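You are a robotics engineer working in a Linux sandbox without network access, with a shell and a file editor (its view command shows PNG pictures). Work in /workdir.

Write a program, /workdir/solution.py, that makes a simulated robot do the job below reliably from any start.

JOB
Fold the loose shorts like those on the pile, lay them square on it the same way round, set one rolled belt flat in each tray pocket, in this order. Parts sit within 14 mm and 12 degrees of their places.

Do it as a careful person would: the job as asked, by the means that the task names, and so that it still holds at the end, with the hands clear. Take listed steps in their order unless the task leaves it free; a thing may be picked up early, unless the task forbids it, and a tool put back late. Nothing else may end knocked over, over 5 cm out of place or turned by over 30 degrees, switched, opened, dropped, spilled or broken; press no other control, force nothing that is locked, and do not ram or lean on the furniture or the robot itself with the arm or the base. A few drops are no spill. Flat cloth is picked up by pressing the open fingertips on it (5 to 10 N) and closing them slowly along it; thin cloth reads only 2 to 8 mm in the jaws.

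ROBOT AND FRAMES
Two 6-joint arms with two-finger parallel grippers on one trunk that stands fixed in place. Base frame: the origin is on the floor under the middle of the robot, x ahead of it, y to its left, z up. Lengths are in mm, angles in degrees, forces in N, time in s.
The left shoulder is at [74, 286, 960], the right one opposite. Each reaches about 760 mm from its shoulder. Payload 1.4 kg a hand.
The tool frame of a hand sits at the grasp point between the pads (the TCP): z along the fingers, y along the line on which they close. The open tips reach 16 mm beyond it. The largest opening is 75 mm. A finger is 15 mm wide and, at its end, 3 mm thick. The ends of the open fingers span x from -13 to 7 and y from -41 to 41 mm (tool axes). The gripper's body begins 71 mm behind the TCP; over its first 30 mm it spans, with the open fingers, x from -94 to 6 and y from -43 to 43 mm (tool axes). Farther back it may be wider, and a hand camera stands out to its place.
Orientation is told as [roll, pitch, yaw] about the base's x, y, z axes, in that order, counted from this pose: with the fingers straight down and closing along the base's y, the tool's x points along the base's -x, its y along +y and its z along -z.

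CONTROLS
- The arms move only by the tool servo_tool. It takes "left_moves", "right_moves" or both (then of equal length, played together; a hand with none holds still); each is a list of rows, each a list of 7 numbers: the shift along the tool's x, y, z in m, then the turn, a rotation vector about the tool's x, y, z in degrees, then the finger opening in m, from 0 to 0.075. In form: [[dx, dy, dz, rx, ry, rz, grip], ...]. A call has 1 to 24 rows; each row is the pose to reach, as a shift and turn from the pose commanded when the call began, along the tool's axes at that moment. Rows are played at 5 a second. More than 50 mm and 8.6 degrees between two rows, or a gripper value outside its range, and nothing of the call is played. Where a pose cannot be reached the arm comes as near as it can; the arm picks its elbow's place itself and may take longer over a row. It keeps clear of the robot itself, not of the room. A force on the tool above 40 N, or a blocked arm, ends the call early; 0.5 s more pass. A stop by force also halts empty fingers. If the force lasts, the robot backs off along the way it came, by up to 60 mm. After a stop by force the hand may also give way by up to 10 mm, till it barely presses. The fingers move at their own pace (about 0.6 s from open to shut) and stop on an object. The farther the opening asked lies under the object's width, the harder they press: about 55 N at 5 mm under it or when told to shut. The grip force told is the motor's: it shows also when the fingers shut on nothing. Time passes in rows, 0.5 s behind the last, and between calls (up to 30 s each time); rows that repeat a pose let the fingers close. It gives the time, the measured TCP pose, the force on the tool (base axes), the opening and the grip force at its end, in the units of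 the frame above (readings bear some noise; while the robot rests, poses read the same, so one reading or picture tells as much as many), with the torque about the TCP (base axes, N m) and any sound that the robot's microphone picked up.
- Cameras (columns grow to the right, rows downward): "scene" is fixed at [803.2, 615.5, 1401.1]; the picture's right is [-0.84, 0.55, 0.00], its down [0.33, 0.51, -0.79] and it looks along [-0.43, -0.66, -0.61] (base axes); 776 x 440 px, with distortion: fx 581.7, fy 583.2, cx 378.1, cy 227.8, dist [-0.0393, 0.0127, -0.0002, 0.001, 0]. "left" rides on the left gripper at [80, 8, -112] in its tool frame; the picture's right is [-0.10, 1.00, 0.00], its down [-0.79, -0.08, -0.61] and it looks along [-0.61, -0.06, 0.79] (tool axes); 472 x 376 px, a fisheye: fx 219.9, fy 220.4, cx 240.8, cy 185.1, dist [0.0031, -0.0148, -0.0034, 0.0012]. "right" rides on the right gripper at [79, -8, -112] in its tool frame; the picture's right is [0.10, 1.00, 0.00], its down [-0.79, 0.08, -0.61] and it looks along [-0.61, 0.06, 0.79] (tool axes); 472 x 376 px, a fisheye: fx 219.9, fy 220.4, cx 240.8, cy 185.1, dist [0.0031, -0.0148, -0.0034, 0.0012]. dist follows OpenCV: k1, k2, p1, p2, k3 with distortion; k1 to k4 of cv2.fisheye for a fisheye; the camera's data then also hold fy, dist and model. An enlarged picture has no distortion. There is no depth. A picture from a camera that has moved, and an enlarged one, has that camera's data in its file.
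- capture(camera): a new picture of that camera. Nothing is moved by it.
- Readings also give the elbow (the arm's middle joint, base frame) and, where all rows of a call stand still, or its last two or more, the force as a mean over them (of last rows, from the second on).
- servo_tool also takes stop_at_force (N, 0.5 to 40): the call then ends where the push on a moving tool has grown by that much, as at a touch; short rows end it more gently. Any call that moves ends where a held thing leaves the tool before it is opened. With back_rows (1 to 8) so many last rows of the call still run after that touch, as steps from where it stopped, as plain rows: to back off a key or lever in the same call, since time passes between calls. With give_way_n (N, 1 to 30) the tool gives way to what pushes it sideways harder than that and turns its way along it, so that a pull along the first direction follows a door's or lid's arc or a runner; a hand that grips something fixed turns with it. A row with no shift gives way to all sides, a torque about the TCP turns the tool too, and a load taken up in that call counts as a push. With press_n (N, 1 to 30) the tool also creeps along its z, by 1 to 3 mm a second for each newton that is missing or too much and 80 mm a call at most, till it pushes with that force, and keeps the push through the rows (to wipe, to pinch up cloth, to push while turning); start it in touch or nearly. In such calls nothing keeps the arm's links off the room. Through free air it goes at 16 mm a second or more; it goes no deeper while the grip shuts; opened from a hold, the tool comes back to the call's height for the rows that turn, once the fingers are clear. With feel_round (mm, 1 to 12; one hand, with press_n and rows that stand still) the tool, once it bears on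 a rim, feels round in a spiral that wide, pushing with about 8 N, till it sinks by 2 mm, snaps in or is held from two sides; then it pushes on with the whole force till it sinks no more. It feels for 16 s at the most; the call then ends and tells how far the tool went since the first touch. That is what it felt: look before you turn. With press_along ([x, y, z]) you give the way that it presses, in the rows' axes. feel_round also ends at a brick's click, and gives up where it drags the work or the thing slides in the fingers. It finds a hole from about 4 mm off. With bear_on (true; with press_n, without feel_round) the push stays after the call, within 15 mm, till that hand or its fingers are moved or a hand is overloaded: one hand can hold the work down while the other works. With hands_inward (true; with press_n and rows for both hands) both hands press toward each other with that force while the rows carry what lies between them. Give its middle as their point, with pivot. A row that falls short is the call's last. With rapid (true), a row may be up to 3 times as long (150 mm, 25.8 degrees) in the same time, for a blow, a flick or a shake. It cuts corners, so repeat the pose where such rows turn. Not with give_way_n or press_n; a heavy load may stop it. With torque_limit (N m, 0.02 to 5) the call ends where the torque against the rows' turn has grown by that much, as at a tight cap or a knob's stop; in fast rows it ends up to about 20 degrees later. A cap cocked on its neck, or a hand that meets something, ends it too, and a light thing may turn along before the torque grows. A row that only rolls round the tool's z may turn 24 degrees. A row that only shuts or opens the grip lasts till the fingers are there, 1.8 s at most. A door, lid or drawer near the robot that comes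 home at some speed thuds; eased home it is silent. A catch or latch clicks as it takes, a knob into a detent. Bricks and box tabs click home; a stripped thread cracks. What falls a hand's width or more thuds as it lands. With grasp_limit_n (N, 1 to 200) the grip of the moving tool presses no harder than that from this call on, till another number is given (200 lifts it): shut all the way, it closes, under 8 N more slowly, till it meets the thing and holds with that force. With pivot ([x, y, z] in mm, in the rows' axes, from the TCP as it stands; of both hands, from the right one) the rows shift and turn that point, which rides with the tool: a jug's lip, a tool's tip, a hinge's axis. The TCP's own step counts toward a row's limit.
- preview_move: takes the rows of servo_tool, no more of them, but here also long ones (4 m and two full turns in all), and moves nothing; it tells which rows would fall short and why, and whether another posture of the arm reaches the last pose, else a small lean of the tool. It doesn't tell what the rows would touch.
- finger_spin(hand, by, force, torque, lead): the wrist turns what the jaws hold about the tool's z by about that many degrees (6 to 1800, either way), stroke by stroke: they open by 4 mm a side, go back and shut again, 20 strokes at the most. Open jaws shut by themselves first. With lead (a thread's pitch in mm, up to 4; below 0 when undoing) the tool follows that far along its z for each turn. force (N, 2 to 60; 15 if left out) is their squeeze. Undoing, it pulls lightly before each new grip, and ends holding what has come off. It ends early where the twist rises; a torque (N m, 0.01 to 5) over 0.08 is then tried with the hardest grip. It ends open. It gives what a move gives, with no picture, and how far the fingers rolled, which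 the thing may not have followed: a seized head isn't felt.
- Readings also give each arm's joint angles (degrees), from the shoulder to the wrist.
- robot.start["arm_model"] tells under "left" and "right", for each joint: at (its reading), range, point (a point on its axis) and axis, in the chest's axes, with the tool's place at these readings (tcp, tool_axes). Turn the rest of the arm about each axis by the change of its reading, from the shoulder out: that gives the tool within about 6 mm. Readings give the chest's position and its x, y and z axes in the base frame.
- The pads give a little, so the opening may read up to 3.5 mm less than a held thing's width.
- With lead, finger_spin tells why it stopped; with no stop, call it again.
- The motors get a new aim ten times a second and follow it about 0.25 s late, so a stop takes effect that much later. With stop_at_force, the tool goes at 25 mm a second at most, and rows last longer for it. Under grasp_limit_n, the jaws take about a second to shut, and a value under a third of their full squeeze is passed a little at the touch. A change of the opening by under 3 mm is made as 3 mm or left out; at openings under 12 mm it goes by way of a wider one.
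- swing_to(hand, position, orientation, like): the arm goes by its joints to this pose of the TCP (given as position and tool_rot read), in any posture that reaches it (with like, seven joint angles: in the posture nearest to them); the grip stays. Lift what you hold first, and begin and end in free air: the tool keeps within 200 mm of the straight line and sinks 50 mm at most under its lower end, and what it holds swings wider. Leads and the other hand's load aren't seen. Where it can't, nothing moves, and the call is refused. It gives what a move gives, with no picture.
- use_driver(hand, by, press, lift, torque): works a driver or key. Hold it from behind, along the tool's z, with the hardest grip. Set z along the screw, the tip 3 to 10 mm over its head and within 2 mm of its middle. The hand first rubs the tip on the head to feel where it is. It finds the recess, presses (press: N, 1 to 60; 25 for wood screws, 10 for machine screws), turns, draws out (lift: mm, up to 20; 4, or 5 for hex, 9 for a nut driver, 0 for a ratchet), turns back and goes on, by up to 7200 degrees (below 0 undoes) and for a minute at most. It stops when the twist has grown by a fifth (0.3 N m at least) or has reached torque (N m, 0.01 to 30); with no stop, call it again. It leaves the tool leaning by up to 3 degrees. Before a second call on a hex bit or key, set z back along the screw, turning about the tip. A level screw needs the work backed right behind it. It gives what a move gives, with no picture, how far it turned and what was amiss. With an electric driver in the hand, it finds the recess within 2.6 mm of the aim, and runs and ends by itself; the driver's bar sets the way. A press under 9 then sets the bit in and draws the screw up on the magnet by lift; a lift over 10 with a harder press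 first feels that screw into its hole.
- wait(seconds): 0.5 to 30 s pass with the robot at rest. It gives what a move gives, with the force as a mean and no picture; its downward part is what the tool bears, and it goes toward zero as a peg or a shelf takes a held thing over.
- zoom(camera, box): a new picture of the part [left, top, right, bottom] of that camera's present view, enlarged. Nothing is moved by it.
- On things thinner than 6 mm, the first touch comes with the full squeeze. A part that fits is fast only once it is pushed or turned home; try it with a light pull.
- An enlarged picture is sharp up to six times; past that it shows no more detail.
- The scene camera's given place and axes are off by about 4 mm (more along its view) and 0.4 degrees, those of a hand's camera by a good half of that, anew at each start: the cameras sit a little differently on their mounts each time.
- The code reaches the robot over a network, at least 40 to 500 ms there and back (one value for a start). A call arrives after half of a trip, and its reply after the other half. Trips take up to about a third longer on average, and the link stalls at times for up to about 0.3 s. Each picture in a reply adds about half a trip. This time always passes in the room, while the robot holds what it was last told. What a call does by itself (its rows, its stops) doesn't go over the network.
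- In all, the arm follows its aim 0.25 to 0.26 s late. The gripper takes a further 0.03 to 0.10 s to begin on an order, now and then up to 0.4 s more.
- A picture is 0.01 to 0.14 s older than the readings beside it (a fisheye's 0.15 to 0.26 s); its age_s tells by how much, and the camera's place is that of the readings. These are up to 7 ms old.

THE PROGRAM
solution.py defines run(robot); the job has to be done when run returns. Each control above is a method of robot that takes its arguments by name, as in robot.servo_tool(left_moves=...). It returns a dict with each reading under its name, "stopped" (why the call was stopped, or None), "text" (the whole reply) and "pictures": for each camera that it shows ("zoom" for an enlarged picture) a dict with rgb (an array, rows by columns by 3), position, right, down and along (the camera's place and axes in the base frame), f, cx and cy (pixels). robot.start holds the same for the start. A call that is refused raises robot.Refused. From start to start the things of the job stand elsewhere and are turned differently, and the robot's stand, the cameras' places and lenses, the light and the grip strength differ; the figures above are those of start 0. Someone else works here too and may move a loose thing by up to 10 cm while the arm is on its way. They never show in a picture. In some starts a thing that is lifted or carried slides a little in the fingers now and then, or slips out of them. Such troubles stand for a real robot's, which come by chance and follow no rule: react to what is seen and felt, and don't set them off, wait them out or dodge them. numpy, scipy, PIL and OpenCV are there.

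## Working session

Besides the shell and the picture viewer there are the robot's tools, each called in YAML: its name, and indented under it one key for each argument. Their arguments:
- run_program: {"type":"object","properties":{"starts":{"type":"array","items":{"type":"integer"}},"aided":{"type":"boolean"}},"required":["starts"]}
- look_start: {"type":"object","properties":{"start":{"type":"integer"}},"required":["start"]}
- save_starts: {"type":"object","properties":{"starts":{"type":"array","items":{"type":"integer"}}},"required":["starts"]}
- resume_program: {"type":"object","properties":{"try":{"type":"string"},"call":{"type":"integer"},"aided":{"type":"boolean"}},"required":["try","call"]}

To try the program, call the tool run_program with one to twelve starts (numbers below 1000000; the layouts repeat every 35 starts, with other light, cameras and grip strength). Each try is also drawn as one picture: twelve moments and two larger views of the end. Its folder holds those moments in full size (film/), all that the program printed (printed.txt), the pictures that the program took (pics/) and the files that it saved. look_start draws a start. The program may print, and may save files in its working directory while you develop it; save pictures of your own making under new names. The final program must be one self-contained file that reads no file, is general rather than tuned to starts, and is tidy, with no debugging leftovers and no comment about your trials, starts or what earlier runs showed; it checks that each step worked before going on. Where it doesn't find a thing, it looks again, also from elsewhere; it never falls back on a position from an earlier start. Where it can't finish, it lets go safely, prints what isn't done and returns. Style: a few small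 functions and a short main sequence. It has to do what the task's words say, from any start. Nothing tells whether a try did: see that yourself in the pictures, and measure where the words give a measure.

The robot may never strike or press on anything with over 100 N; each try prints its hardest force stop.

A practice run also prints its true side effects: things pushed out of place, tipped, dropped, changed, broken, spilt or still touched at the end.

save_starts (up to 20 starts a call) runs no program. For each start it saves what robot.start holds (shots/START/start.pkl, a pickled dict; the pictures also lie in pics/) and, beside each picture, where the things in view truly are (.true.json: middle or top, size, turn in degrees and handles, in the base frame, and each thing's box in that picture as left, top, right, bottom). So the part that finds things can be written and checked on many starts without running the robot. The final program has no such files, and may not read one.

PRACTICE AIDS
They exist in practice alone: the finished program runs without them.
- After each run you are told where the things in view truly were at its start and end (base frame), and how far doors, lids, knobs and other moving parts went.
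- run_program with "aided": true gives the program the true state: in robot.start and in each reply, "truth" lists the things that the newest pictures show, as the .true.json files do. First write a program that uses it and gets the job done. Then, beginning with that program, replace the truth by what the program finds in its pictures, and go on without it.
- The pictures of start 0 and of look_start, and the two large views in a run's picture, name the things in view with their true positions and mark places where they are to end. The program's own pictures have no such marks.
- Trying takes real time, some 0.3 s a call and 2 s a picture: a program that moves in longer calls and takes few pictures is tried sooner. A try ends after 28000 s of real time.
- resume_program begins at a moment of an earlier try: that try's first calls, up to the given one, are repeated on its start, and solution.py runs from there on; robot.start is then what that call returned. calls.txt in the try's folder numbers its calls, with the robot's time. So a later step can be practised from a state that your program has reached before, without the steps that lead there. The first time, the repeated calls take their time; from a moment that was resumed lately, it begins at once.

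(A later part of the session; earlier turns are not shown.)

View /workdir/v/a.png

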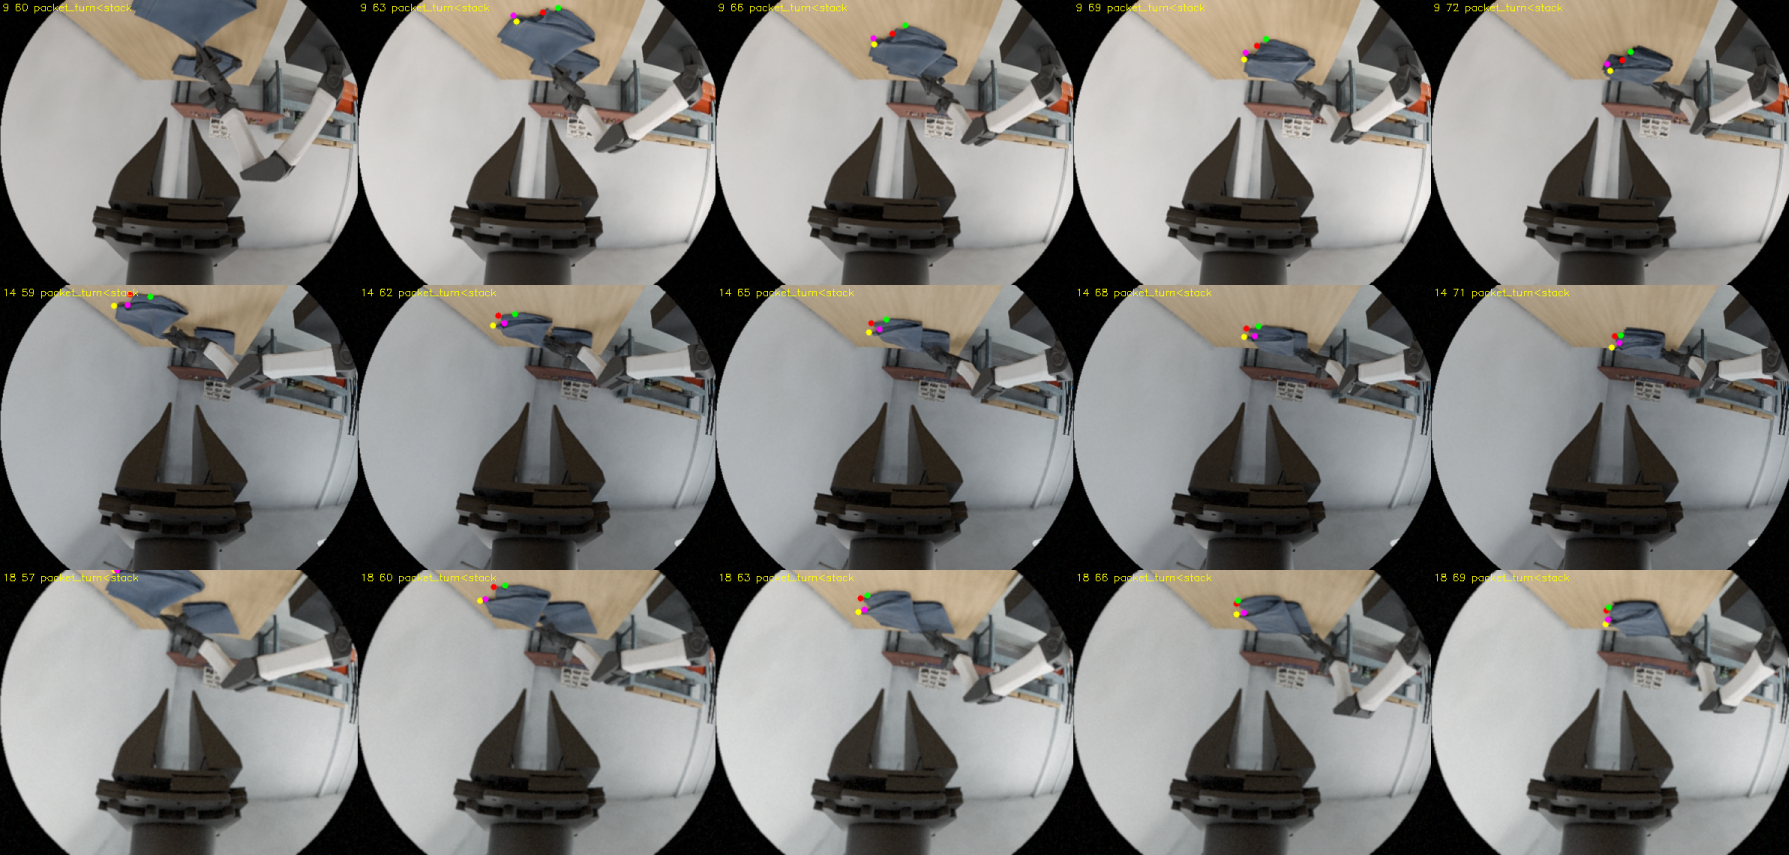

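```bash
cd /workdir; ls; wc -l src/*.py dev.py x9.py; cat src/a_core.py
```

```text
__pycache__
an1.py
an2.py
an3.py
an4.py
an5.py
cam.py
coll.py
design.py
dev.py
e1.py
e10.py
e11.py
e12.py
e13.py
e14.py
e15.py
e16.py
e17.py
e18.py
e19.py
e2.py
e20.py
e21.py
e22.py
e23.py
e24.py
e25.py
e26.py
e27.py
e28.py
e29.py
e3.py
e30.py
e31.py
e32.py
e33.py
e34.py
e35.py
e36.py
e37.py
e38.py
e39.py
e4.py
e40.py
e5.py
e6.py
e7.py
e8.py
e9.py
ev.py
kin.py
lay.py
lg.sh
lib0.py
lib1.py
mk.py
mk.sh
mkposes.py
mont.py
off.py
or.py
or2.py
ov.py
pics
pv.py
reach.py
runs
sh.sh
shots
solution.py
src
src_061
src_063
src_064
src_075
start0
sv.py
t1.py
t10.py
t11.py
t12.py
t13.py
t14.py
t15.py
t16.py
t17.py
t18.py
t19.py
t2.py
t20.py
t21.py
t22.py
t23.py
t24.py
t25.py
t26.py
t27.py
t28.py
t29.py
t3.py
t30.py
t31.py
t32.py
t33.py
t34.py
t35.py
t36.py
t37.py
t38.py
t39.py
t4.py
t40.py
t5.py
t6.py
t7.py
t8.py
t9.py
tr.py
tv.py
v
vw.py
x1.py
x10.py
x2.py
x3.py
x4.py
x5.py
x6.py
x7.py
x8.py
x9.py
  388 src/a_core.py
  206 src/b_things.py
  370 src/c_parts.py
  331 src/d_cloth.py
  109 src/e_pile.py
   65 dev.py
   33 x9.py
 1502 total
"""Fold the shorts, lay them on the pile, then set one belt in each tray pocket.

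Lengths are in mm, angles in degrees and forces in N, all in the base frame.
"""
from itertools import product

import cv2
import numpy as np
from scipy.interpolate import CubicSpline
from scipy.optimize import least_squares, linear_sum_assignment
from scipy.spatial.transform import Rotation

TABLE = 740.0
UP = np.array([0.0, 0.0, 1.0])
DOWN = np.diag([-1.0, 1.0, -1.0])
TIP = 16.0  # from the TCP to the fingertips


class Trouble(Exception):
    """A step that could not be done."""


# ---------------------------------------------------------------- geometry

def turn(axis, angle):
    return Rotation.from_euler(axis, angle, degrees=True).as_matrix()


def spin(vector):
    return Rotation.from_rotvec(vector, degrees=True).as_matrix()


def twist(matrix):
    return Rotation.from_matrix(matrix).as_rotvec(degrees=True)


def frame(position, rotation):
    return np.vstack([np.c_[rotation, position], [0, 0, 0, 1]])


def way(heading):
    """The level unit vector of a heading."""
    return np.array([np.cos(np.radians(heading)), np.sin(np.radians(heading)), 0.0])


def heading_of(vector):
    return np.degrees(np.arctan2(vector[1], vector[0]))


def wrap(angle, period=360):
    return (angle + period / 2) % period - period / 2


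def at(point, z=TABLE):
    return np.array([point[0], point[1], z], float)


def apart(a, b):
    return np.hypot(a[0] - b[0], a[1] - b[1])


def tool(heading, tilt, roll=0):
    """Fingers down, then tilted forward along the heading and rolled."""
    return turn('z', heading) @ turn('y', -tilt) @ DOWN @ turn('z', roll)


def tips_at(point, rotation):
    """The pose that puts the lowest edge of the shut fingertips at the point."""
    return point - TIP * rotation[:, 2] + 3 * abs(rotation[2, 0]) * UP, rotation


# ---------------------------------------------------------------- arms

class Arm:
    """Kinematics of one arm, with the errors of its readings."""
    STIFFNESS = np.radians([80, 80, 80, 10, 10, 10])  # N m per degree
    MARGINS = np.array([[3, 3, 25, 4, 8, 3], [-3, -3, -6, -4, -8, -3]]).T

    def __init__(self, model, chest):
        used = [i for i, (low, high) in enumerate(model['range']) if high > low]
        self.used, self.zero = used, np.array(model['at'])[used]
        self.limits = np.array(model['range'])[used] + self.MARGINS
        self.points = np.array(model['point'])[used] + chest
        self.axes = np.array(model['axis'])[used]
        self.axes /= np.linalg.norm(self.axes, axis=1)[:, None]
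        self.screws = np.zeros((6, 4, 4))
        self.screws[:, :3, :3] = np.cross(np.eye(3), self.axes[:, None])
        self.screws[:, :3, 3] = np.cross(self.points, self.axes)
        self.tool = frame(np.add(model['tcp'], chest), spin(twist(np.transpose(model['tool_axes']))))
        self.base = self.points[0]
        self.errors = np.zeros(15)  # joint offsets, joint sag per N m, shift of the whole arm

    def forward(self, q):
        """Tool frame, joint axes and points on them, for one or many postures."""
        a = np.radians(q - self.zero)[..., None, None]
        links = np.eye(4) + np.sin(a) * self.screws + (1 - np.cos(a)) * (self.screws @ self.screws)
        for i in range(1, 6):
            links[..., i, :, :] = links[..., i - 1, :, :] @ links[..., i, :, :]
        axes = (links[..., :3, :3] @ self.axes[..., None])[..., 0]
        points = (links[..., :3, :3] @ self.points[..., None])[..., 0] + links[..., :3, 3]
        return links[..., 5, :, :] @ self.tool, axes, points

    def weight_torques(self, q):
        pose, axes, points = self.forward(q)
        joints = np.moveaxis(points, -2, 0)
        masses = [(2, (joints[1] + joints[2]) / 2, 1.3), (3, (joints[2] + joints[3]) / 2, 1.0),
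                  (4, joints[4], 0.45), (6, (pose @ [6, 0, -110, 1])[..., :3], 0.86)]
        return sum((np.arange(6) < carriers) * -9.81e-3 * kg
                   * np.cross(axes, middle[..., None, :] - points)[..., 2]
                   for carriers, middle, kg in masses)

    def play(self, q):
        """How far the joints truly lie from their readings."""
        return self.errors[:6] + self.errors[6:12] * self.weight_torques(q)

    def correction(self, q):
        """The transform from poses as read to true poses."""
        change = self.forward(q + self.play(q))[0] @ np.linalg.inv(self.forward(q)[0])
        return frame(self.errors[12:], np.eye(3)) @ change

    def solve(self, position, rotation, q):
        """True joint angles at the position, turned as near to the rotation as the limits allow."""
        low, high = (self.limits + self.play(q)[:, None]).T
        q, position = np.clip(q, low, high), position - self.errors[12:]
        for _ in range(60):
            pose, axes, points = self.forward(q)
            miss = np.r_[position - pose[:3, 3], 25 * np.radians(twist(rotation @ pose[:3, :3].T))]
            jacobian = np.r_[np.cross(axes, pose[:3, 3] - points).T, 25 * axes.T]
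            free = np.ones(6, bool)
            for _ in range(3):
                part = jacobian * free
                step = np.degrees(np.linalg.solve(part.T @ part + 20 * np.eye(6), part.T @ miss))
                free &= ~((q <= low) & (step < 0) | (q >= high) & (step > 0))
            q, before = np.clip(q + step / max(1, abs(step).max() / 10), low, high), q
            if abs(q - before).max() < 0.05:
                break
        return q

    def command(self, q, push):
        """The pose to order so that the arm stands at q and pushes down with that force."""
        pose, axes, points = self.forward(q)
        lever = (pose @ [0, 0, TIP, 1])[:3] - points
        bend = -push * np.cross(axes, lever)[:, 2] / 1000 / self.STIFFNESS
        return self.forward(q - self.play(q) + bend)[0]

    def bearing(self, point):
        return heading_of(point[:2] - self.base[:2])

    def radius(self, point):
        return apart(point, self.base)

    def posture(self, position, rotation):
        facing = self.bearing(position) * self.axes[0, 2]
        return self.solve(position, rotation, np.array([facing, 30, 70, 40, 90, 0]))

    def shortfall(self, position, rotation):
        """How far a pose is out of reach, in mm plus degrees."""
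        pose = self.forward(self.posture(position, rotation))[0]
        return (np.linalg.norm(pose[:3, 3] + self.errors[12:] - position)
                + np.linalg.norm(twist(rotation @ pose[:3, :3].T)))

    def tilt_for(self, point, least=10):
        """The outward tilt of the fingers that reaches a point on the table."""
        return max(least, np.interp(self.radius(point), [330, 450, 510, 570, 630, 690, 730, 750], [-20, 0, 12, 25, 38, 52, 62, 74]))


class Hand(Arm):
    """An arm with what it has been told."""

    def __init__(self, name, start):
        super().__init__(start['arm_model'][name], np.array(start['chest position']))
        self.name, self.side = name, 1 if name == 'left' else -1
        self.trim, self.load, self.grip = np.zeros(3), 0.0, 75.0
        self.read(start)
        self.restart()

    def read(self, reply):
        self.q = np.array(reply[self.name + '_joint angles'])[self.used]
        rotation = turn('xyz', reply[self.name + '_tool_rot']) @ DOWN
        self.reading = frame(reply[self.name + '_position'], rotation)
        self.width = reply[self.name + '_gripper_width']

    def pose(self):
        pose = self.correction(self.q) @ self.reading
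        return pose[:3, 3], pose[:3, :3]

    def restart(self):
        """Plan on from where the hand stands."""
        self.goal, self.push, self.trim = self.pose(), 0.0, np.zeros(3)
        self.ordered = self.forward(self.q)[0]

    def rows(self, path):
        """servo_tool rows for a list of (position, rotation, opening, push)."""
        q, start, rows = self.q, self.ordered, []
        for position, rotation, grip, push in path:
            q = self.solve(position + self.trim, rotation, q)
            step = np.linalg.inv(self.ordered) @ self.command(q, push)
            shift, roll = step[:3, 3], twist(step[:3, :3])
            share = 1 / max(1, np.linalg.norm(shift) / 49.5, np.linalg.norm(roll) / 8.5)
            self.ordered = self.ordered @ frame(shift * share, spin(roll * share))
            row = np.linalg.inv(start) @ self.ordered
            rows.append([*(row[:3, 3] / 1000).tolist(), *twist(row[:3, :3]).tolist(), float(grip) / 1000])
            self.goal, self.grip, self.push = (position, rotation), grip, push
        return rows


def between(a, b, share):
    """A path point part of the way from a to b."""
    rotation = a[1] @ spin(twist(a[1].T @ b[1]) * share)
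    return (a[0] + (b[0] - a[0]) * share, rotation, *(np.add(a[2:], np.subtract(b[2:], a[2:]) * share)))


def waypoints(hand, targets, push):
    """Targets are (position, rotation[, opening]); None keeps the value before."""
    points = [(*hand.goal, hand.grip, hand.push)]
    for target in targets if isinstance(targets, list) else [targets]:
        given = (*target, None)[:3]
        points.append((*(old if new is None else np.asarray(new, float)
                         for old, new in zip(points[-1], given)), push - hand.load))
    return points


class Rig:
    """The robot: two hands and three cameras."""

    def __init__(self, robot):
        self.robot = robot
        self.left, self.right = self.hands = Hand('left', robot.start), Hand('right', robot.start)
        self.mounts = {name: np.zeros(6) for name in ('left', 'right', 'scene')}
        self.scores, self.wood = np.zeros(48), {}

    def call(self, control, **arguments):
        reply = getattr(self.robot, control)(**arguments)
        for hand in self.hands:
            if hand.name + '_position' in reply:
                hand.read(reply)
        return reply

    def move(self, targets, step=44, rows=1, hold=0, push=0, load=None):
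        """Take each hand through its targets, in step. Tells whether all rows were played."""
        for hand in targets:
            hand.load = hand.load if load is None else load
        points = [waypoints(hand, targets[hand], push) for hand in targets]
        path = []
        for start, end in zip(zip(*points), list(zip(*points))[1:]):
            count = max(max(np.linalg.norm(b[0] - a[0]) / step, np.linalg.norm(twist(a[1].T @ b[1])) / 7.8)
                        for a, b in zip(start, end))
            count = max(rows, int(np.ceil(count)))
            path += [[between(a, b, (i + 1) / count) for a, b in zip(start, end)] for i in range(count)]
        path += path[-1:] * hold
        for first in range(0, len(path), 24):
            part = zip(targets, zip(*path[first:first + 24]))
            reply = self.call('servo_tool', **{hand.name + '_moves': hand.rows(own) for hand, own in part})
            if reply['stopped'] or any('out of reach' in key for key in reply):
                for hand in targets:
                    hand.restart()
                return False
        return True

    def settle(self, *hands, within=2.0):
        """Order away what the soft joints leave between the hands and their goals."""
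        for _ in range(3):
            misses = [hand.goal[0] - hand.pose()[0] for hand in hands]
            if np.linalg.norm(misses, axis=1).max() < within:
                return
            for hand, miss in zip(hands, misses):
                hand.trim = np.clip(hand.trim + 0.8 * miss, -40, 40)
            self.move({hand: (None, None) for hand in hands}, rows=2)

    def swing(self, hand, q):
        """Go to true joint angles by the joints, which also renews the ordered pose."""
        pose = hand.command(q, 0)
        like = np.zeros(7)
        like[hand.used] = q
        angles = Rotation.from_matrix(pose[:3, :3] @ DOWN).as_euler('xyz', degrees=True)
        try:
            reply = self.call('swing_to', hand=hand.name, position=pose[:3, 3].tolist(),
                              orientation=angles.tolist(), like=like.tolist())
        except self.robot.Refused:
            return False
        hand.restart()
        if not reply['stopped']:
            goal = hand.forward(q)[0]
            hand.ordered, hand.goal = pose, (goal[:3, 3] + hand.errors[12:], goal[:3, :3])
        return not reply['stopped']

    def rest(self, *hands):
        """Lift the hands and swing them aside, out of each other's way."""
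        rises = {hand: (at(hand.goal[0], max(hand.goal[0][2], 930)), None) for hand in hands}
        self.move(rises, load=0)
        for hand in hands:
            heading = 45 if hand is self.left else -25
            pose = at(hand.base + 330 * way(heading), 1080), tool(heading, 25)
            if not self.swing(hand, hand.posture(*pose)):
                self.move({hand: pose})

    def look(self, hand=None, box=None):
        """A picture from a hand's camera, or from the scene camera; enlarged if a box is given."""
        name = hand.name if hand else 'scene'
        for _ in range(6):
            before = np.array([each.q for each in self.hands])
            self.call('wait', seconds=0.5)
            if abs(before - [each.q for each in self.hands]).max() < 1:
                break
        reply = self.call('zoom', camera=name, box=box) if box else self.call('capture', camera=name)
        view = View(self, hand, reply['pictures']['zoom' if box else name])
        if name not in self.wood:
            self.wood[name] = view.wood_colour()
        return view


# ---------------------------------------------------------------- pictures

class View:
    """A picture with its camera's corrected place."""

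    def __init__(self, rig, hand, picture):
        self.rig, self.hand, self.name = rig, hand, hand.name if hand else 'scene'
        self.rgb, self.dist = picture['rgb'], picture.get('dist')
        self.fisheye = picture.get('model') == 'fisheye'
        self.focus = np.array([picture['f'], picture.get('fy', picture['f'])])
        self.centre = np.array([picture['cx'], picture['cy']])
        self.told = frame(picture['position'], np.transpose([picture[key] for key in ('right', 'down', 'along')]))
        self.q, self.opening = (hand.q, hand.width) if hand else (None, None)
        self.correct()

    def correct(self):
        mount = self.rig.mounts[self.name]
        pose = self.told @ frame(mount[3:], spin(mount[:3]))
        if self.hand:
            pose = self.hand.correction(self.q) @ pose
        self.eye, self.axes = pose[:3, 3], pose[:3, :3]

    def bend(self, radius):
        """The lens's radial factor."""
        k = np.zeros(4) if self.dist is None else self.dist
        terms = k if self.fisheye else k[:2]
        return 1 + sum(term * radius ** (2 * i + 2) for i, term in enumerate(terms))

    def pixels(self, points):
        local = (np.asarray(points, float) - self.eye) @ self.axes
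        side = np.hypot(local[..., 0], local[..., 1]) + 1e-9
        radius = np.arctan2(side, local[..., 2])
        radius = np.minimum(radius, 1.4) if self.fisheye else np.tan(np.minimum(radius, 1.1))
        return local[..., :2] * (radius * self.bend(radius) / side)[..., None] * self.focus + self.centre

    def rays(self, pixels):
        flat = (np.asarray(pixels, float) - self.centre) / self.focus
        radius = seen = np.hypot(flat[..., 0], flat[..., 1]) + 1e-9
        for _ in range(6):
            radius = seen / self.bend(radius)
        angle = radius if self.fisheye else np.arctan(radius)
        local = np.concatenate([flat * (np.sin(angle) / seen)[..., None], np.cos(angle)[..., None]], -1)
        return local @ self.axes.T

    def on_plane(self, pixels, z=TABLE):
        rays = self.rays(pixels)
        return self.eye + rays * ((z - self.eye[2]) / np.minimum(rays[..., 2:], -0.05))

    def clear(self, pixels):
        """Which pixels lie in the picture and beside the camera's own gripper."""
        u, v = pixels[..., 0], pixels[..., 1]
        height, width = self.rgb.shape[:2]
        inside = (u > 2) & (v > 2) & (u < width - 3) & (v < height - 3)
        if not self.fisheye:
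            return inside
        across = abs(u - self.centre[0] + 3 - self.hand.side * 0.1 * (v - 160))
        gap = 0.8 * self.opening
        finger = (v > 142) & (across < gap + np.minimum(16 + 0.8 * (v - 148), 118 - 0.6 * gap))
        opening = (v < 255) & (across < gap - 18)
        return inside & (np.hypot(u - self.centre[0], v - self.centre[1]) < 228) & (~finger | opening)

    def logs(self):
        return np.log(cv2.GaussianBlur(self.rgb.astype(np.float32), (0, 0), 0.6) + 4)

    def wood_colour(self):
        """The colour of the bare table: the brighter part of what is seen in front of the robot."""
        x, y = np.meshgrid(np.arange(330, 800, 8.0), np.arange(-300, 600, 8.0))
        pixels = self.pixels(np.dstack([x, y, 0 * x + TABLE]))
        u, v = pixels[self.clear(pixels)].astype(int).T
        colours = self.logs()[v, u]
        light = colours.mean(1)
        return np.median(colours[light > np.percentile(light, 85) - 0.25], axis=0)

    def colours(self):
        """Lightness, redness and yellowness, each as a log ratio to the bare table."""
        red, green, blue = np.moveaxis(self.logs() - self.rig.wood[self.name], 2, 0)
        return (red + green + blue) / 3, red - green, green - blue
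```

```bash
cd /workdir; cat src/b_things.py
```

```text
# ---------------------------------------------------------------- belts and tray in pictures

BELT_TOP = TABLE + 36
TRAY_BOX = np.array([[x, y, z] for x in (-75, 75) for y in (-75, 75) for z in (TABLE, TABLE + 22)])
COMPASS = np.array([way(a)[:2] for a in range(0, 360, 10)])


class Grid:
    """A map of part of the table: rows run along x, columns along y."""

    def __init__(self, x_range, y_range, cell):
        self.origin, self.cell = np.array([x_range[0], y_range[0]], float), cell
        self.x, self.y = np.meshgrid(np.arange(*x_range, cell), np.arange(*y_range, cell), indexing='ij')

    def sample(self, view, z):
        """The view's colours on a level plane, and where it sees that plane."""
        pixels = view.pixels(np.dstack([self.x, self.y, 0 * self.x + z])).astype(np.float32)
        maps = [cv2.remap(plane.astype(np.float32), pixels, None, cv2.INTER_LINEAR) for plane in view.colours()]
        steep = np.hypot(self.x - view.eye[0], self.y - view.eye[1]) < 2.6 * (view.eye[2] - z)
        return (*maps, view.clear(pixels) & steep)

    def points(self, cells):
        """Table coordinates of (column, row) cells."""
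        return np.asarray(cells, float)[..., ::-1] * self.cell + self.origin

    def cells(self, points):
        return np.round((np.asarray(points)[..., :2] - self.origin) / self.cell)[..., ::-1].astype(np.int32)

    def fill(self, polygon):
        return cv2.fillPoly(np.zeros(self.x.shape, np.uint8), [self.cells(polygon)], 1) > 0

    def clearance(self, free):
        return cv2.distanceTransform(np.pad(free, 1).astype(np.uint8), cv2.DIST_L2, 5)[1:-1, 1:-1] * self.cell


BENCH = Grid((100, 1000), (-900, 1200), 2.0)


def outlines(mask, least=0):
    found = cv2.findContours(mask.astype(np.uint8), cv2.RETR_EXTERNAL, cv2.CHAIN_APPROX_NONE)[0]
    return [contour[:, 0] for contour in found if cv2.contourArea(contour) >= least]


def disc(radius):
    x, y = np.ogrid[-int(radius):int(radius) + 1, -int(radius):int(radius) + 1]
    return (np.hypot(x, y) <= radius + 0.3).astype(np.uint8)


def closed(mask, radius):
    return cv2.morphologyEx(mask.astype(np.uint8), cv2.MORPH_CLOSE, disc(radius)) > 0


def opened(mask, radius):
    return cv2.morphologyEx(mask.astype(np.uint8), cv2.MORPH_OPEN, disc(radius)) > 0


def ring_mean(plane, inner, outer):
    x, y = np.ogrid[-outer:outer + 1, -outer:outer + 1]
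    ring = ((np.hypot(x, y) >= inner) & (np.hypot(x, y) <= outer)).astype(np.float32)
    return cv2.filter2D(plane.astype(np.float32), -1, ring / ring.sum())


def find_belts(view, top=BELT_TOP):
    """The tops of the belts that lie flat: olive rings round a dark hole."""
    light, red, yellow, seen = BENCH.sample(view, top)
    olive = (red < -0.07) & (yellow - red > 0.04) & (light < -0.15) & seen
    hole = ring_mean(light, 6, 10) - ring_mean(light, 0, 3)
    share = ring_mean(olive, 5, 10)
    scores = np.where((share > 0.8) & (ring_mean(olive, 17, 19) < 0.5) & (hole > 0.15), hole + 4 * share, 0)
    tops = []
    while scores.max() > 0:
        peak = np.unravel_index(scores.argmax(), scores.shape)
        near = tuple(slice(max(0, i - 4), i + 5) for i in peak)
        weights = np.maximum(hole[near] - hole[near].max() / 2, 0)
        tops.append(at([np.average(grid[near], weights=weights) for grid in (BENCH.x, BENCH.y)], top))
        scores[np.hypot(BENCH.x - tops[-1][0], BENCH.y - tops[-1][1]) < 45] = 0
    return tops


def fit_tray(view, outline):
    """Middle and heading of a tray whose silhouette is the outline, or None."""
    level = TRAY_BOX[:, 2].mean()
    seen = view.on_plane(outline, level)[:, :2]
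    middle, size, angle = cv2.minAreaRect(seen.astype(np.float32))
    if min(size) < 110 or max(size) > 280:
        return None

    def misses(x):
        rays = TRAY_BOX @ turn('z', x[2]).T * [x[3], x[3], 1] + at(x, 0) - view.eye
        cast = view.eye + rays * (level - view.eye[2]) / rays[:, 2:]
        hidden = (cast[:, :2] @ COMPASS.T).max(0) - (seen @ COMPASS.T).max(0)
        return np.r_[np.where(hidden > 0, 2 * np.log1p(abs(hidden) / 2), hidden), 60 * (x[3] - 1)]

    fit = least_squares(misses, [*middle, angle, 1], x_scale=[1, 1, 1, 0.01], loss='soft_l1', max_nfev=25)
    good = abs(fit.x[3] - 1) < 0.18 and np.percentile(abs(fit.fun), 70) < 3.5
    return (at(fit.x, level), fit.x[2]) if good and 100 < fit.x[0] < 950 else None


def find_trays(view):
    """The tray as [(middle, heading)] if the picture shows it whole."""
    _, red, yellow = view.colours()
    hulls = [cv2.convexHull(outline)[:, 0] for outline in outlines(closed((red > 0.2) & (yellow > -0.05), 2), 200)]
    fits = [fit_tray(view, hull) for hull in hulls if view.clear(hull).all() and view.rays(hull)[:, 2].max() < -0.3]
    return [fit for fit in fits if fit]


def gather(points, radius):
    """Middles of the clusters of points, the fullest first."""
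    points, middles = np.array(points).reshape(-1, 3), []
    while len(points):
        near = np.linalg.norm(points[:, None] - points, axis=2) < radius
        middles.append(np.median(points[near[near.sum(1).argmax()]], axis=0))
        points = points[np.linalg.norm(points - middles[-1], axis=1) > max(radius, 40)]
    return middles


# ---------------------------------------------------------------- calibration

POSTURES = [(-39, -20, 150, -8, 47, -86), (-16, -15, 99, 31, 84, -83), (22, 7, 122, -4, 96, -76),
            (31, 3, 90, 72, 110, -47), (-8, 49, 44, 81, 82, -105), (-27, 29, 76, 79, 87, 7),
            (14, 47, 51, 54, 111, 38), (28, 0, 106, 54, 131, 75), (7, -2, 148, -28, 110, 100),
            (6, 2, 103, 70, 88, 86), (-41, 13, 78, 58, 42, 53)]
ARM_SPREAD = [0.6, 0.8, 0.8, 2.5, 2.5, 2.5, 0.001, 0.05, 0.05, 0.15, 0.3, 0.3, 2.5, 2, 2.5]
SPREADS = np.array(2 * ARM_SPREAD + 2 * [0.25, 0.25, 0.25, 2, 2, 2] + [0.3, 0.3, 0.3, 4, 4, 6])


def set_errors(rig, scores):
    """Share out the errors, given in units of their spreads. Straight ahead, an arm is read almost truly."""
    rig.scores, values = scores, scores * SPREADS
    for hand, own in zip(rig.hands, values[:30].reshape(2, 15)):
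        ahead = np.array([0, 25, 75, 80, 90, 0])
        moved = hand.forward(ahead + own[:6])[0] - hand.forward(ahead)[0]
        hand.errors = np.r_[own[:12], own[12:] - moved[:3, 3]]
    rig.mounts = dict(zip(('left', 'right', 'scene'), values[30:].reshape(3, 6)))


def sightings(views, marks, gate):
    """(view, index of the mark, ray in the camera's axes) for each belt or tray seen near a mark."""
    for view, points in views:
        for point in points:
            index = np.linalg.norm(marks - point, axis=1).argmin()
            if np.linalg.norm(marks[index] - point) < gate:
                ray = (point - view.eye) @ view.axes
                yield view, index, ray / np.linalg.norm(ray)


def robust_fit(misses, x, weights, scale):
    """Gauss-Newton on rows of misses, heeding outliers less; weights hold x near zero."""
    for _ in range(3):
        miss = misses(x)
        slopes = np.stack([(misses(x + 1e-3 * unit) - miss) / 1e-3 for unit in np.eye(len(x))], -1)
        step = np.zeros(len(x))
        for _ in range(15):
            trust = 1 / (1 + ((miss + slopes @ step) ** 2).sum(1) / scale ** 2)
            normal = np.einsum('n,nki,nkj->ij', trust, slopes, slopes, optimize=True) + np.diag(weights)
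            step = -np.linalg.solve(normal, np.einsum('n,nki,nk->i', trust, slopes, miss) + weights * x)
        x = x + step
    return x


def adjust(rig, marks, seen, scale):
    """Fit the errors of the arms and cameras, and the marks, to the sightings."""
    groups = []
    for hand in (*rig.hands, None):
        own = [(view.told, view.q, index, ray) for view, index, ray in seen if view.hand is hand]
        groups += [(hand, *map(np.array, zip(*own)))] if own else []

    def misses(x):
        set_errors(rig, x[:48])
        places, parts = marks + x[48:].reshape(-1, 2) @ np.eye(2, 3), []
        for hand, told, q, index, rays in groups:
            mount = rig.mounts[hand.name if hand else 'scene']
            poses = told @ frame(mount[3:], spin(mount[:3]))
            poses = hand.correction(q) @ poses if hand else poses
            local = ((places[index] - poses[:, :3, 3])[:, None] @ poses[:, :3, :3])[:, 0]
            parts.append((local / np.linalg.norm(local, axis=1)[:, None] - rays) / 0.003)
        return np.vstack(parts)

    loose = np.zeros(2 * len(marks))
    x = robust_fit(misses, np.r_[rig.scores, loose], np.r_[np.ones(48), loose + 1e-5], scale)
    set_errors(rig, x[:48])
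    return marks + x[48:].reshape(-1, 2) @ np.eye(2, 3)


def fit_views(rig, views, passes):
    """Adjust in passes of (gate, scale); gives the belts' places."""
    for gate, scale in passes:
        belts = [find_belts(view) for view in views]
        trays = [[middle for middle, _ in find_trays(view)] for view in views]
        trusted = 1 if gate > 40 and len(belts[0]) >= 3 else len(views)
        marks = np.array(gather(sum(belts[:trusted], []), gate / 2)[:4] + gather(sum(trays, []), gate)[:1])
        if len(marks) < 3:
            raise Trouble('the belts and the tray were not found')
        seen = list(sightings(zip(views, map(list.__add__, belts, trays)), marks, gate))
        marks = adjust(rig, marks, seen, scale)
        for view in views:
            view.correct()
    return [mark for mark in marks if mark[2] == BELT_TOP]


def tour(rig, hand, middle):
    """Pictures of the things from many postures of one arm."""
    facing = np.clip(hand.bearing(middle), -50, 50) * hand.axes[0, 2]
    views = [rig.look(hand) for posture in POSTURES if rig.swing(hand, np.add(posture, [facing, 0, 0, 0, 0, 0]))]
    rig.rest(hand)
    return views
```

```bash
cd /workdir; cat src/c_parts.py
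```

```text
# ---------------------------------------------------------------- the table

CORNERS = np.array([[1, 1, 0], [1, -1, 0], [-1, -1, 0], [-1, 1, 0]])
SEAM = np.array([[30, 215], [-100, 245], [-180, 278], [-330, 325], [-480, 325]])  # from the waist's middle, with room
CAMERA = np.array([80, 0, -112])  # in the tool frame
REACHES = (655, 690)  # from an arm's base to a belt: with ease, and at most


class World:
    """What is known of the table and the things on it."""
    belts = tray = home = edge = free = waist = None


def square(middle, heading, half):
    return at(middle) + half * CORNERS @ turn('z', heading).T


def distances(point):
    return np.hypot(BENCH.x - point[0], BENCH.y - point[1])


def cheapest(costs, allowed, z):
    best = np.unravel_index(np.where(allowed, costs, np.inf).argmin(), costs.shape)
    return np.array([BENCH.x[best], BENCH.y[best], z])


def aim(hand, point, distance):
    """A pose with the fingers pointing at the point, from as nearly above as the arm gets."""
    rotations = [tool(hand.bearing(point), tilt) for tilt in range(10, 70, 5)]
    poses = [(point - distance * rotation[:, 2], rotation) for rotation in rotations]
    return next((pose for pose in poses if hand.shortfall(*pose) < 3), None) or aim(
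        hand, at(hand.base + 0.9 * (point - hand.base), point[2]), distance)


def peek(rig, hand, point, distance=170):
    rig.move({hand: aim(hand, point, distance)}, hold=1)
    return rig.look(hand)


def search(rig, point, distances):
    """Views of a point from the right hand, then of the table from the scene camera and from the hand."""
    for distance in distances:
        yield peek(rig, rig.right, point, distance)
    rig.rest(*rig.hands)
    yield rig.look()
    for y in (-500, -300, -100, 100):
        yield peek(rig, rig.right, at((520, y)), 330)


def vote(views, z, test):
    """Where on a level plane most views, the nearer ones counting more, pass a colour test."""
    passed = total = 1e-30
    for view in views:
        *colours, seen = BENCH.sample(view, z)
        weight = seen * (1 if view.hand else 16) / np.hypot(distances(view.eye), view.eye[2] - z) ** 4
        passed, total = passed + weight * test(*colours), total + weight
    return (passed - 1e-30) / total


def is_wood(light, red, yellow):
    return (red + yellow > -0.13) & (red < 0.09) & (abs(yellow) < 0.13) & (light > -0.6)


def is_cloth(light, red, yellow):
    """Clearly bluer than grey, or a paler sheen right beside that."""
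    blue = -red - yellow
    typical = np.median(np.r_[blue[(blue > 0.52) & (light > -1.6)], 0.65])
    sure = opened((cv2.blur(blue, (3, 3)) > 0.75 * typical) & (yellow < -0.15), 2)
    return (cv2.dilate(sure.astype(np.uint8), disc(4)) > 0) & (blue > 0.45 * typical)


def sight_tray(views, near):
    """The tray's middle and heading; of its four like headings, the one nearest to near."""
    trays = [tray for view in views for tray in find_trays(view)]
    if not trays:
        return None
    middle = gather([place for place, _ in trays], 10)[0]
    turns = [heading for place, heading in trays if apart(place, middle) < 15]
    heading = np.degrees(np.angle(np.exp(4j * np.radians(turns)).sum())) / 4
    return middle, near + wrap(heading - near, 90)


def map_table(world, views):
    """Where the table is free, or will be once the belts, the tray and the heap are moved."""
    wood = vote(views, TABLE + 8, is_wood) > 0.6
    rows = wood[:, (BENCH.y[0] > -200) & (BENCH.y[0] < 500)].mean(1)
    world.edge = BENCH.x[np.argmax(rows > 0.5), 0]
    cloth = opened(vote(views, TABLE + 8, is_cloth) > 0.3, 10)
    loose = BENCH.fill(square(*world.tray, 90)) | (BENCH.clearance(~cloth) < 40)
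    for belt in world.belts:
        loose |= distances(belt) < 45
    taken = ~(wood | loose) & (BENCH.x > world.edge + 20)
    taken &= opened(taken, 4) | (BENCH.clearance(~loose) > 30)
    taken = cv2.morphologyEx(taken.astype(np.uint8), cv2.MORPH_CLOSE, np.ones((1, 101), np.uint8))
    world.free = ~closed(taken, 12) & (BENCH.x > world.edge + 20) & (BENCH.y > BENCH.y.min())


def survey(rig, world):
    """Calibrate the arms and cameras on the belts and the tray, and map the table."""
    rig.move({hand: (None, None, 0) for hand in rig.hands})
    rig.rest(*rig.hands)
    views = [rig.look()]
    things = find_belts(views[0]) + [middle for middle, _ in find_trays(views[0])]
    middle = np.median(things, axis=0) if things else at((500, 0))
    for hand in rig.hands[::-1]:
        views += tour(rig, hand, middle)
    for y in (middle[1] - 250, -650):
        place = np.array([400, y, 1080])
        rig.move({rig.right: (place, tool(rig.right.bearing(place), 0))})
        views.append(rig.look(rig.right))
    world.belts = fit_views(rig, views, [(70, 8), (24, 3), (14, 1.5)])
    world.tray = world.home = sight_tray(views, 0)
    if len(world.belts) < 4 or not world.tray:
        raise Trouble('the four belts and the tray were not all found')
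    map_table(world, views)


def filling_place(hand, world):
    """Where the tray can be filled: at home, or a straight push short of it. Gives the push too."""
    middle, heading = world.home
    pushes = sorted(heading + 90 * np.arange(-2, 3), key=lambda push: abs(wrap(push - hand.bearing(middle))))[:2]
    for reach, short, push in product(REACHES, [0, *range(20, 200, 5)], pushes):
        place = middle - short * way(push)
        if (max(map(hand.radius, square(place, heading, 36))) < reach + 12 * (short == 0)
                and (short == 0 or world.free[BENCH.fill(square(place, heading, 80))].all())):
            return place, push
    raise Trouble('the tray stands out of reach')


def tray_spot(hand, world, area):
    """Where the tray can wait beside the area, or None."""
    if not area[BENCH.fill(square(*world.tray, 78))].any():
        return world.tray
    room = cv2.erode((world.free & ~area).astype(np.uint8), np.ones((81, 81), np.uint8)) > 0
    room &= (abs(BENCH.y - world.waist[1] + 350) < 150) & (distances(hand.base) < 715)
    if room.any():
        costs = distances(hand.base) - 5 * np.minimum(BENCH.clearance(room), 16)
        return cheapest(costs, room, TABLE), world.tray[1] - wrap(world.tray[1], 90)


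def belt_spots(hand, world, barred, reach):
    """Where the belts in the barred part of the table can wait outside it, or None."""
    radii, room = distances(hand.base), BENCH.clearance(world.free)
    beside = BENCH.clearance(~barred)
    usable = (room > 50) & (beside > 30) & (radii > 280) & (radii < reach)
    places, spots = list(world.belts), {}
    for i in sorted(range(4), key=lambda i: hand.radius(places[i])):
        if beside[tuple(BENCH.cells(places[i])[::-1])] < 26:
            allowed = usable & np.all([distances(place) > 82 for place in places[:i] + places[i + 1:]], axis=0)
            if not allowed.any():
                return None
            places[i] = spots[i] = cheapest(radii - 0.4 * BENCH.y - 5 * np.minimum(room, 68), allowed, BELT_TOP)
    return spots


def lay_area(waist, margin=0):
    """The table that the spread shorts take up, with a margin on their right for the hand."""
    right = SEAM * [1, -1] - margin * np.outer([0.4, 0.6, 1, 1, 1], [0, 1])
    return BENCH.fill(np.r_[SEAM, right[::-1]] + waist[:2])


def plan_table(hand, world):
    """Choose where the shorts are spread out. Gives the waiting places of the tray and the belts."""
    fixed = ~world.free & (BENCH.x > world.edge + 110)
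    for y in range(int(np.clip(world.pile[1] - 470, 0, 120)), 201, 10):
        world.waist = at((690 + 0.075 * y, y))
        if (lay_area(world.waist, 30) & fixed & (BENCH.y < y)).sum() < 25:
            break
    trays = [world.home, (filling_place(hand, world)[0], world.home[1])]
    for margin, reach in product((45, 20, 0), REACHES):
        spot = tray_spot(hand, world, lay_area(world.waist, margin))
        if spot:
            barred = np.any([BENCH.fill(square(*tray, 92)) for tray in trays + [spot]], axis=0)
            barred |= lay_area(world.waist, margin + 20) | (BENCH.y > world.waist[1])
            spots = belt_spots(hand, world, barred, reach)
            if spots is not None:
                return spot, spots
    raise Trouble('there is no room to spread out the shorts')


# ---------------------------------------------------------------- handling the belts and the tray

def strain(hand, world, pose):
    """Zero for a pose in reach that keeps the hand off the robot's base and its camera off the things."""
    camera, wrist = pose[0] + pose[1] @ CAMERA, pose[0] - 200 * pose[1][:, 2]
    crowded = camera[2] < TABLE + 58 and (any(apart(belt, camera) < 60 for belt in world.belts)
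                                          or not world.free[distances(camera) < 35].all())
    return (max(0, hand.shortfall(*pose) - 2) + max(0, 205 - min(wrist[0], camera[0]))
            + max(0, TABLE + (58 if crowded else 20) - camera[2]))


def lower(rig, hand, pose, opening=None):
    """Come down on a pose from straight above."""
    position, rotation = pose
    ready = rig.move({hand: [(position + 65 * UP, rotation, opening), (position + 24 * UP, None)]}, hold=1)
    if ready:
        rig.settle(hand, within=1.5)
    return ready and rig.move({hand: pose}, rows=3, hold=1)


def rise(rig, hand, height=65, opening=None):
    """Open or shut the fingers, then go straight up."""
    if opening is not None:
        rig.move({hand: (None, None, opening)})
    risen = rig.move({hand: (hand.goal[0] + height * UP, None)}, rows=3)
    hand.trim = np.zeros(3)
    return risen


def sight_belt(rig, world, index):
    """Look for one belt from above its last known place, then from farther off."""
    others = world.belts[:index] + world.belts[index + 1:]
    for view in search(rig, world.belts[index], (170, 320)):
        found = [belt for belt in find_belts(view) if all(apart(belt, other) > 30 for other in others)]
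        if found:
            return min(found, key=lambda belt: apart(belt, world.belts[index]))
    raise Trouble('a belt was lost from sight')


def belt_grip(hand, world, top, tilt):
    """(strain, pose) of the easiest grip on a flat belt at that tilt."""
    grips = []
    for swing in (0, -45, 45, -90, 90):
        heading = hand.bearing(top) + swing
        pose = tips_at(top + 5 * way(heading) - 15 * UP, tool(heading, tilt))
        grips.append((strain(hand, world, pose) + abs(swing) / 45, pose))
        if grips[0][0] == 0 or hand.radius(top) > 400:
            break
    return min(grips, key=lambda grip: grip[0])


def belt_poses(hand, world, start, goal):
    """Poses for taking a belt and setting it down, as like in tilt as can be."""
    tilts = np.arange(0, 56, 5)
    picks, places = ([belt_grip(hand, world, top, tilt) for tilt in tilts] for top in (start, goal))
    costs = [[3 * (pick[0] + place[0]) for place in places] for pick in picks]
    costs += abs(tilts[:, None] - tilts) + 0.1 * abs(tilts - 30)
    i, j = np.unravel_index(costs.argmin(), costs.shape)
    return picks[i][1], places[j][1]


def carry_belt(rig, hand, world, index, goal):
    """One try at setting a belt down with its top at the goal."""
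    pick, place = belt_poses(hand, world, world.belts[index], goal)
    held = lower(rig, hand, pick, 75) and rise(rig, hand, opening=0) and 46 < hand.width < 62
    if held:
        held = lower(rig, hand, place) and 46 < hand.width < 62
        world.belts[index] = goal if held else at(hand.pose()[0], BELT_TOP)
    rise(rig, hand, opening=63 if held and goal[2] > BELT_TOP else 75)
    if not held:
        rig.rest(hand)


def hand_over(rig, world, index):
    """The left hand brings a belt to free table that the right hand reaches easily."""
    room = BENCH.clearance(world.free & ~BENCH.fill(square(*world.tray, 90)))
    for other in world.belts:
        room = np.minimum(room, distances(other) - 30)
    reaches = np.maximum(distances(rig.left.base), distances(rig.right.base))
    rig.rest(rig.right)
    carry_belt(rig, rig.left, world, index, cheapest(reaches, (room > 70) & (BENCH.x > 400), BELT_TOP))
    rig.rest(rig.left)


def bring_belt(rig, world, index, goal):
    """Find a belt afresh and, unless it is at the goal, try once to carry it there. Tells whether it was."""
    for _ in range(2):
        known, world.belts[index] = world.belts[index], sight_belt(rig, world, index)
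        if apart(world.belts[index], known) < 40:
            break
    if goal[2] == BELT_TOP and apart(world.belts[index], goal) < 12:
        return True
    if rig.right.radius(world.belts[index]) > REACHES[1]:
        hand_over(rig, world, index)
    else:
        carry_belt(rig, rig.right, world, index, goal)
    return False


def check_tray(rig, world):
    """Look for the tray from above its last known place, then from elsewhere. Gives the view."""
    for view in search(rig, world.tray[0], (300, 380)):
        tray = sight_tray([view], world.tray[1])
        if tray:
            world.tray = tray
            return view
    raise Trouble('the tray was lost from sight')


def tray_poses(hand, world, goal):
    """Poses for holding the tray by a wall or a divider, where it stands and at the goal."""
    options = []
    for quarter in range(0, 360, 90):
        if abs(wrap(world.tray[1] + quarter - hand.bearing(world.tray[0]))) < 70:
            for side, tilt in product((0, 73, -73), range(25, 56, 5)):
                poses = [tips_at(at(middle, TABLE + 10) + turn('z', heading + quarter) @ [-38, side, 0],
                                 tool(heading + quarter, tilt)) for middle, heading in (world.tray, goal)]
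                options.append((sum(strain(hand, world, pose) for pose in poses) + abs(side) / 40 + tilt / 50, poses))
    return min(options, key=lambda option: option[0])[1]


def move_tray(rig, world, goal):
    """Carry the empty tray till it is seen at the goal."""
    hand = rig.right
    for _ in range(6):
        check_tray(rig, world)
        if apart(world.tray[0], goal[0]) < 8 and abs(world.tray[1] - goal[1]) < 5:
            return
        pick, place = tray_poses(hand, world, goal)
        held = lower(rig, hand, pick, 34) and rise(rig, hand, opening=0) and hand.width > 0.5
        if held:
            held = lower(rig, hand, place)
            world.tray = at(goal[0] + hand.pose()[0] - place[0]), goal[1]
        rise(rig, hand, opening=30)
        if not held:
            rig.rest(hand)
    raise Trouble('the tray could not be moved')


def push_tray(rig, world, heading):
    """Slide the filled tray along the heading to its home, with the open fingers on its near wall."""
    hand, ends = rig.right, [world.tray[0] - 95 * way(heading), world.home[0] - 80 * way(heading)]
    options = [[tips_at(at(end, TABLE + 6), tool(heading, tilt)) for end in ends] for tilt in range(25, 56, 5)]
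    start, end = min(options, key=lambda poses: sum(strain(hand, world, pose) for pose in poses))
    if lower(rig, hand, start, 75) and rig.move({hand: end}, step=10, hold=1):
        rig.settle(hand)
        rig.move({hand: (end[0] - 15 * way(heading), None)}, rows=2)
        world.tray = world.home
    rise(rig, hand)


def clear_table(rig, world):
    """Set the belts and the tray aside, to make room for the shorts."""
    spot, spots = plan_table(rig.right, world)
    for index, goal in spots.items():
        if not any(bring_belt(rig, world, index, goal) for _ in range(6)):
            raise Trouble('a belt could not be set aside')
    if spot is not world.tray:
        move_tray(rig, world, spot)
    rig.rest(rig.right)


def check_pockets(rig, world):
    """Look at the tray. Gives its empty pockets and the indices of the belts that are in none."""
    found = find_belts(check_tray(rig, world), BELT_TOP + 4)
    pockets = [at(pocket, BELT_TOP + 4) for pocket in square(*world.tray, 36)]
    seated = [pocket for pocket in pockets if any(abs(turn('z', -world.tray[1]) @ (belt - pocket)).max() < 10 for belt in found)]
    gaps = np.reshape([apart(belt, pocket) for belt in world.belts for pocket in seated], (4, -1))
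    matches = dict(zip(*linear_sum_assignment(gaps)))
    for index, pocket in matches.items():
        world.belts[index] = seated[pocket]
    return [pocket for pocket in pockets if not any(pocket is other for other in seated)], set(range(4)) - set(matches)


def fill_tray(rig, world):
    """Bring the tray back and set a belt in each pocket, the far ones first."""
    hand, pushes = rig.right, 0
    place, heading = filling_place(hand, world)
    move_tray(rig, world, (place, world.home[1]))
    for _ in range(14):
        empty, loose = check_pockets(rig, world)
        if empty:
            index = max(loose, key=lambda i: (apart(world.belts[i], world.tray[0]) < 110, hand.radius(world.belts[i])))
            bring_belt(rig, world, index, max(empty, key=hand.radius))
        elif (world.home[0] - world.tray[0]) @ way(heading) > 12 and pushes < 2:
            push_tray(rig, world, heading)
            pushes += 1
        else:
            return rig.rest(hand)
    raise Trouble('not every pocket has its belt')
```

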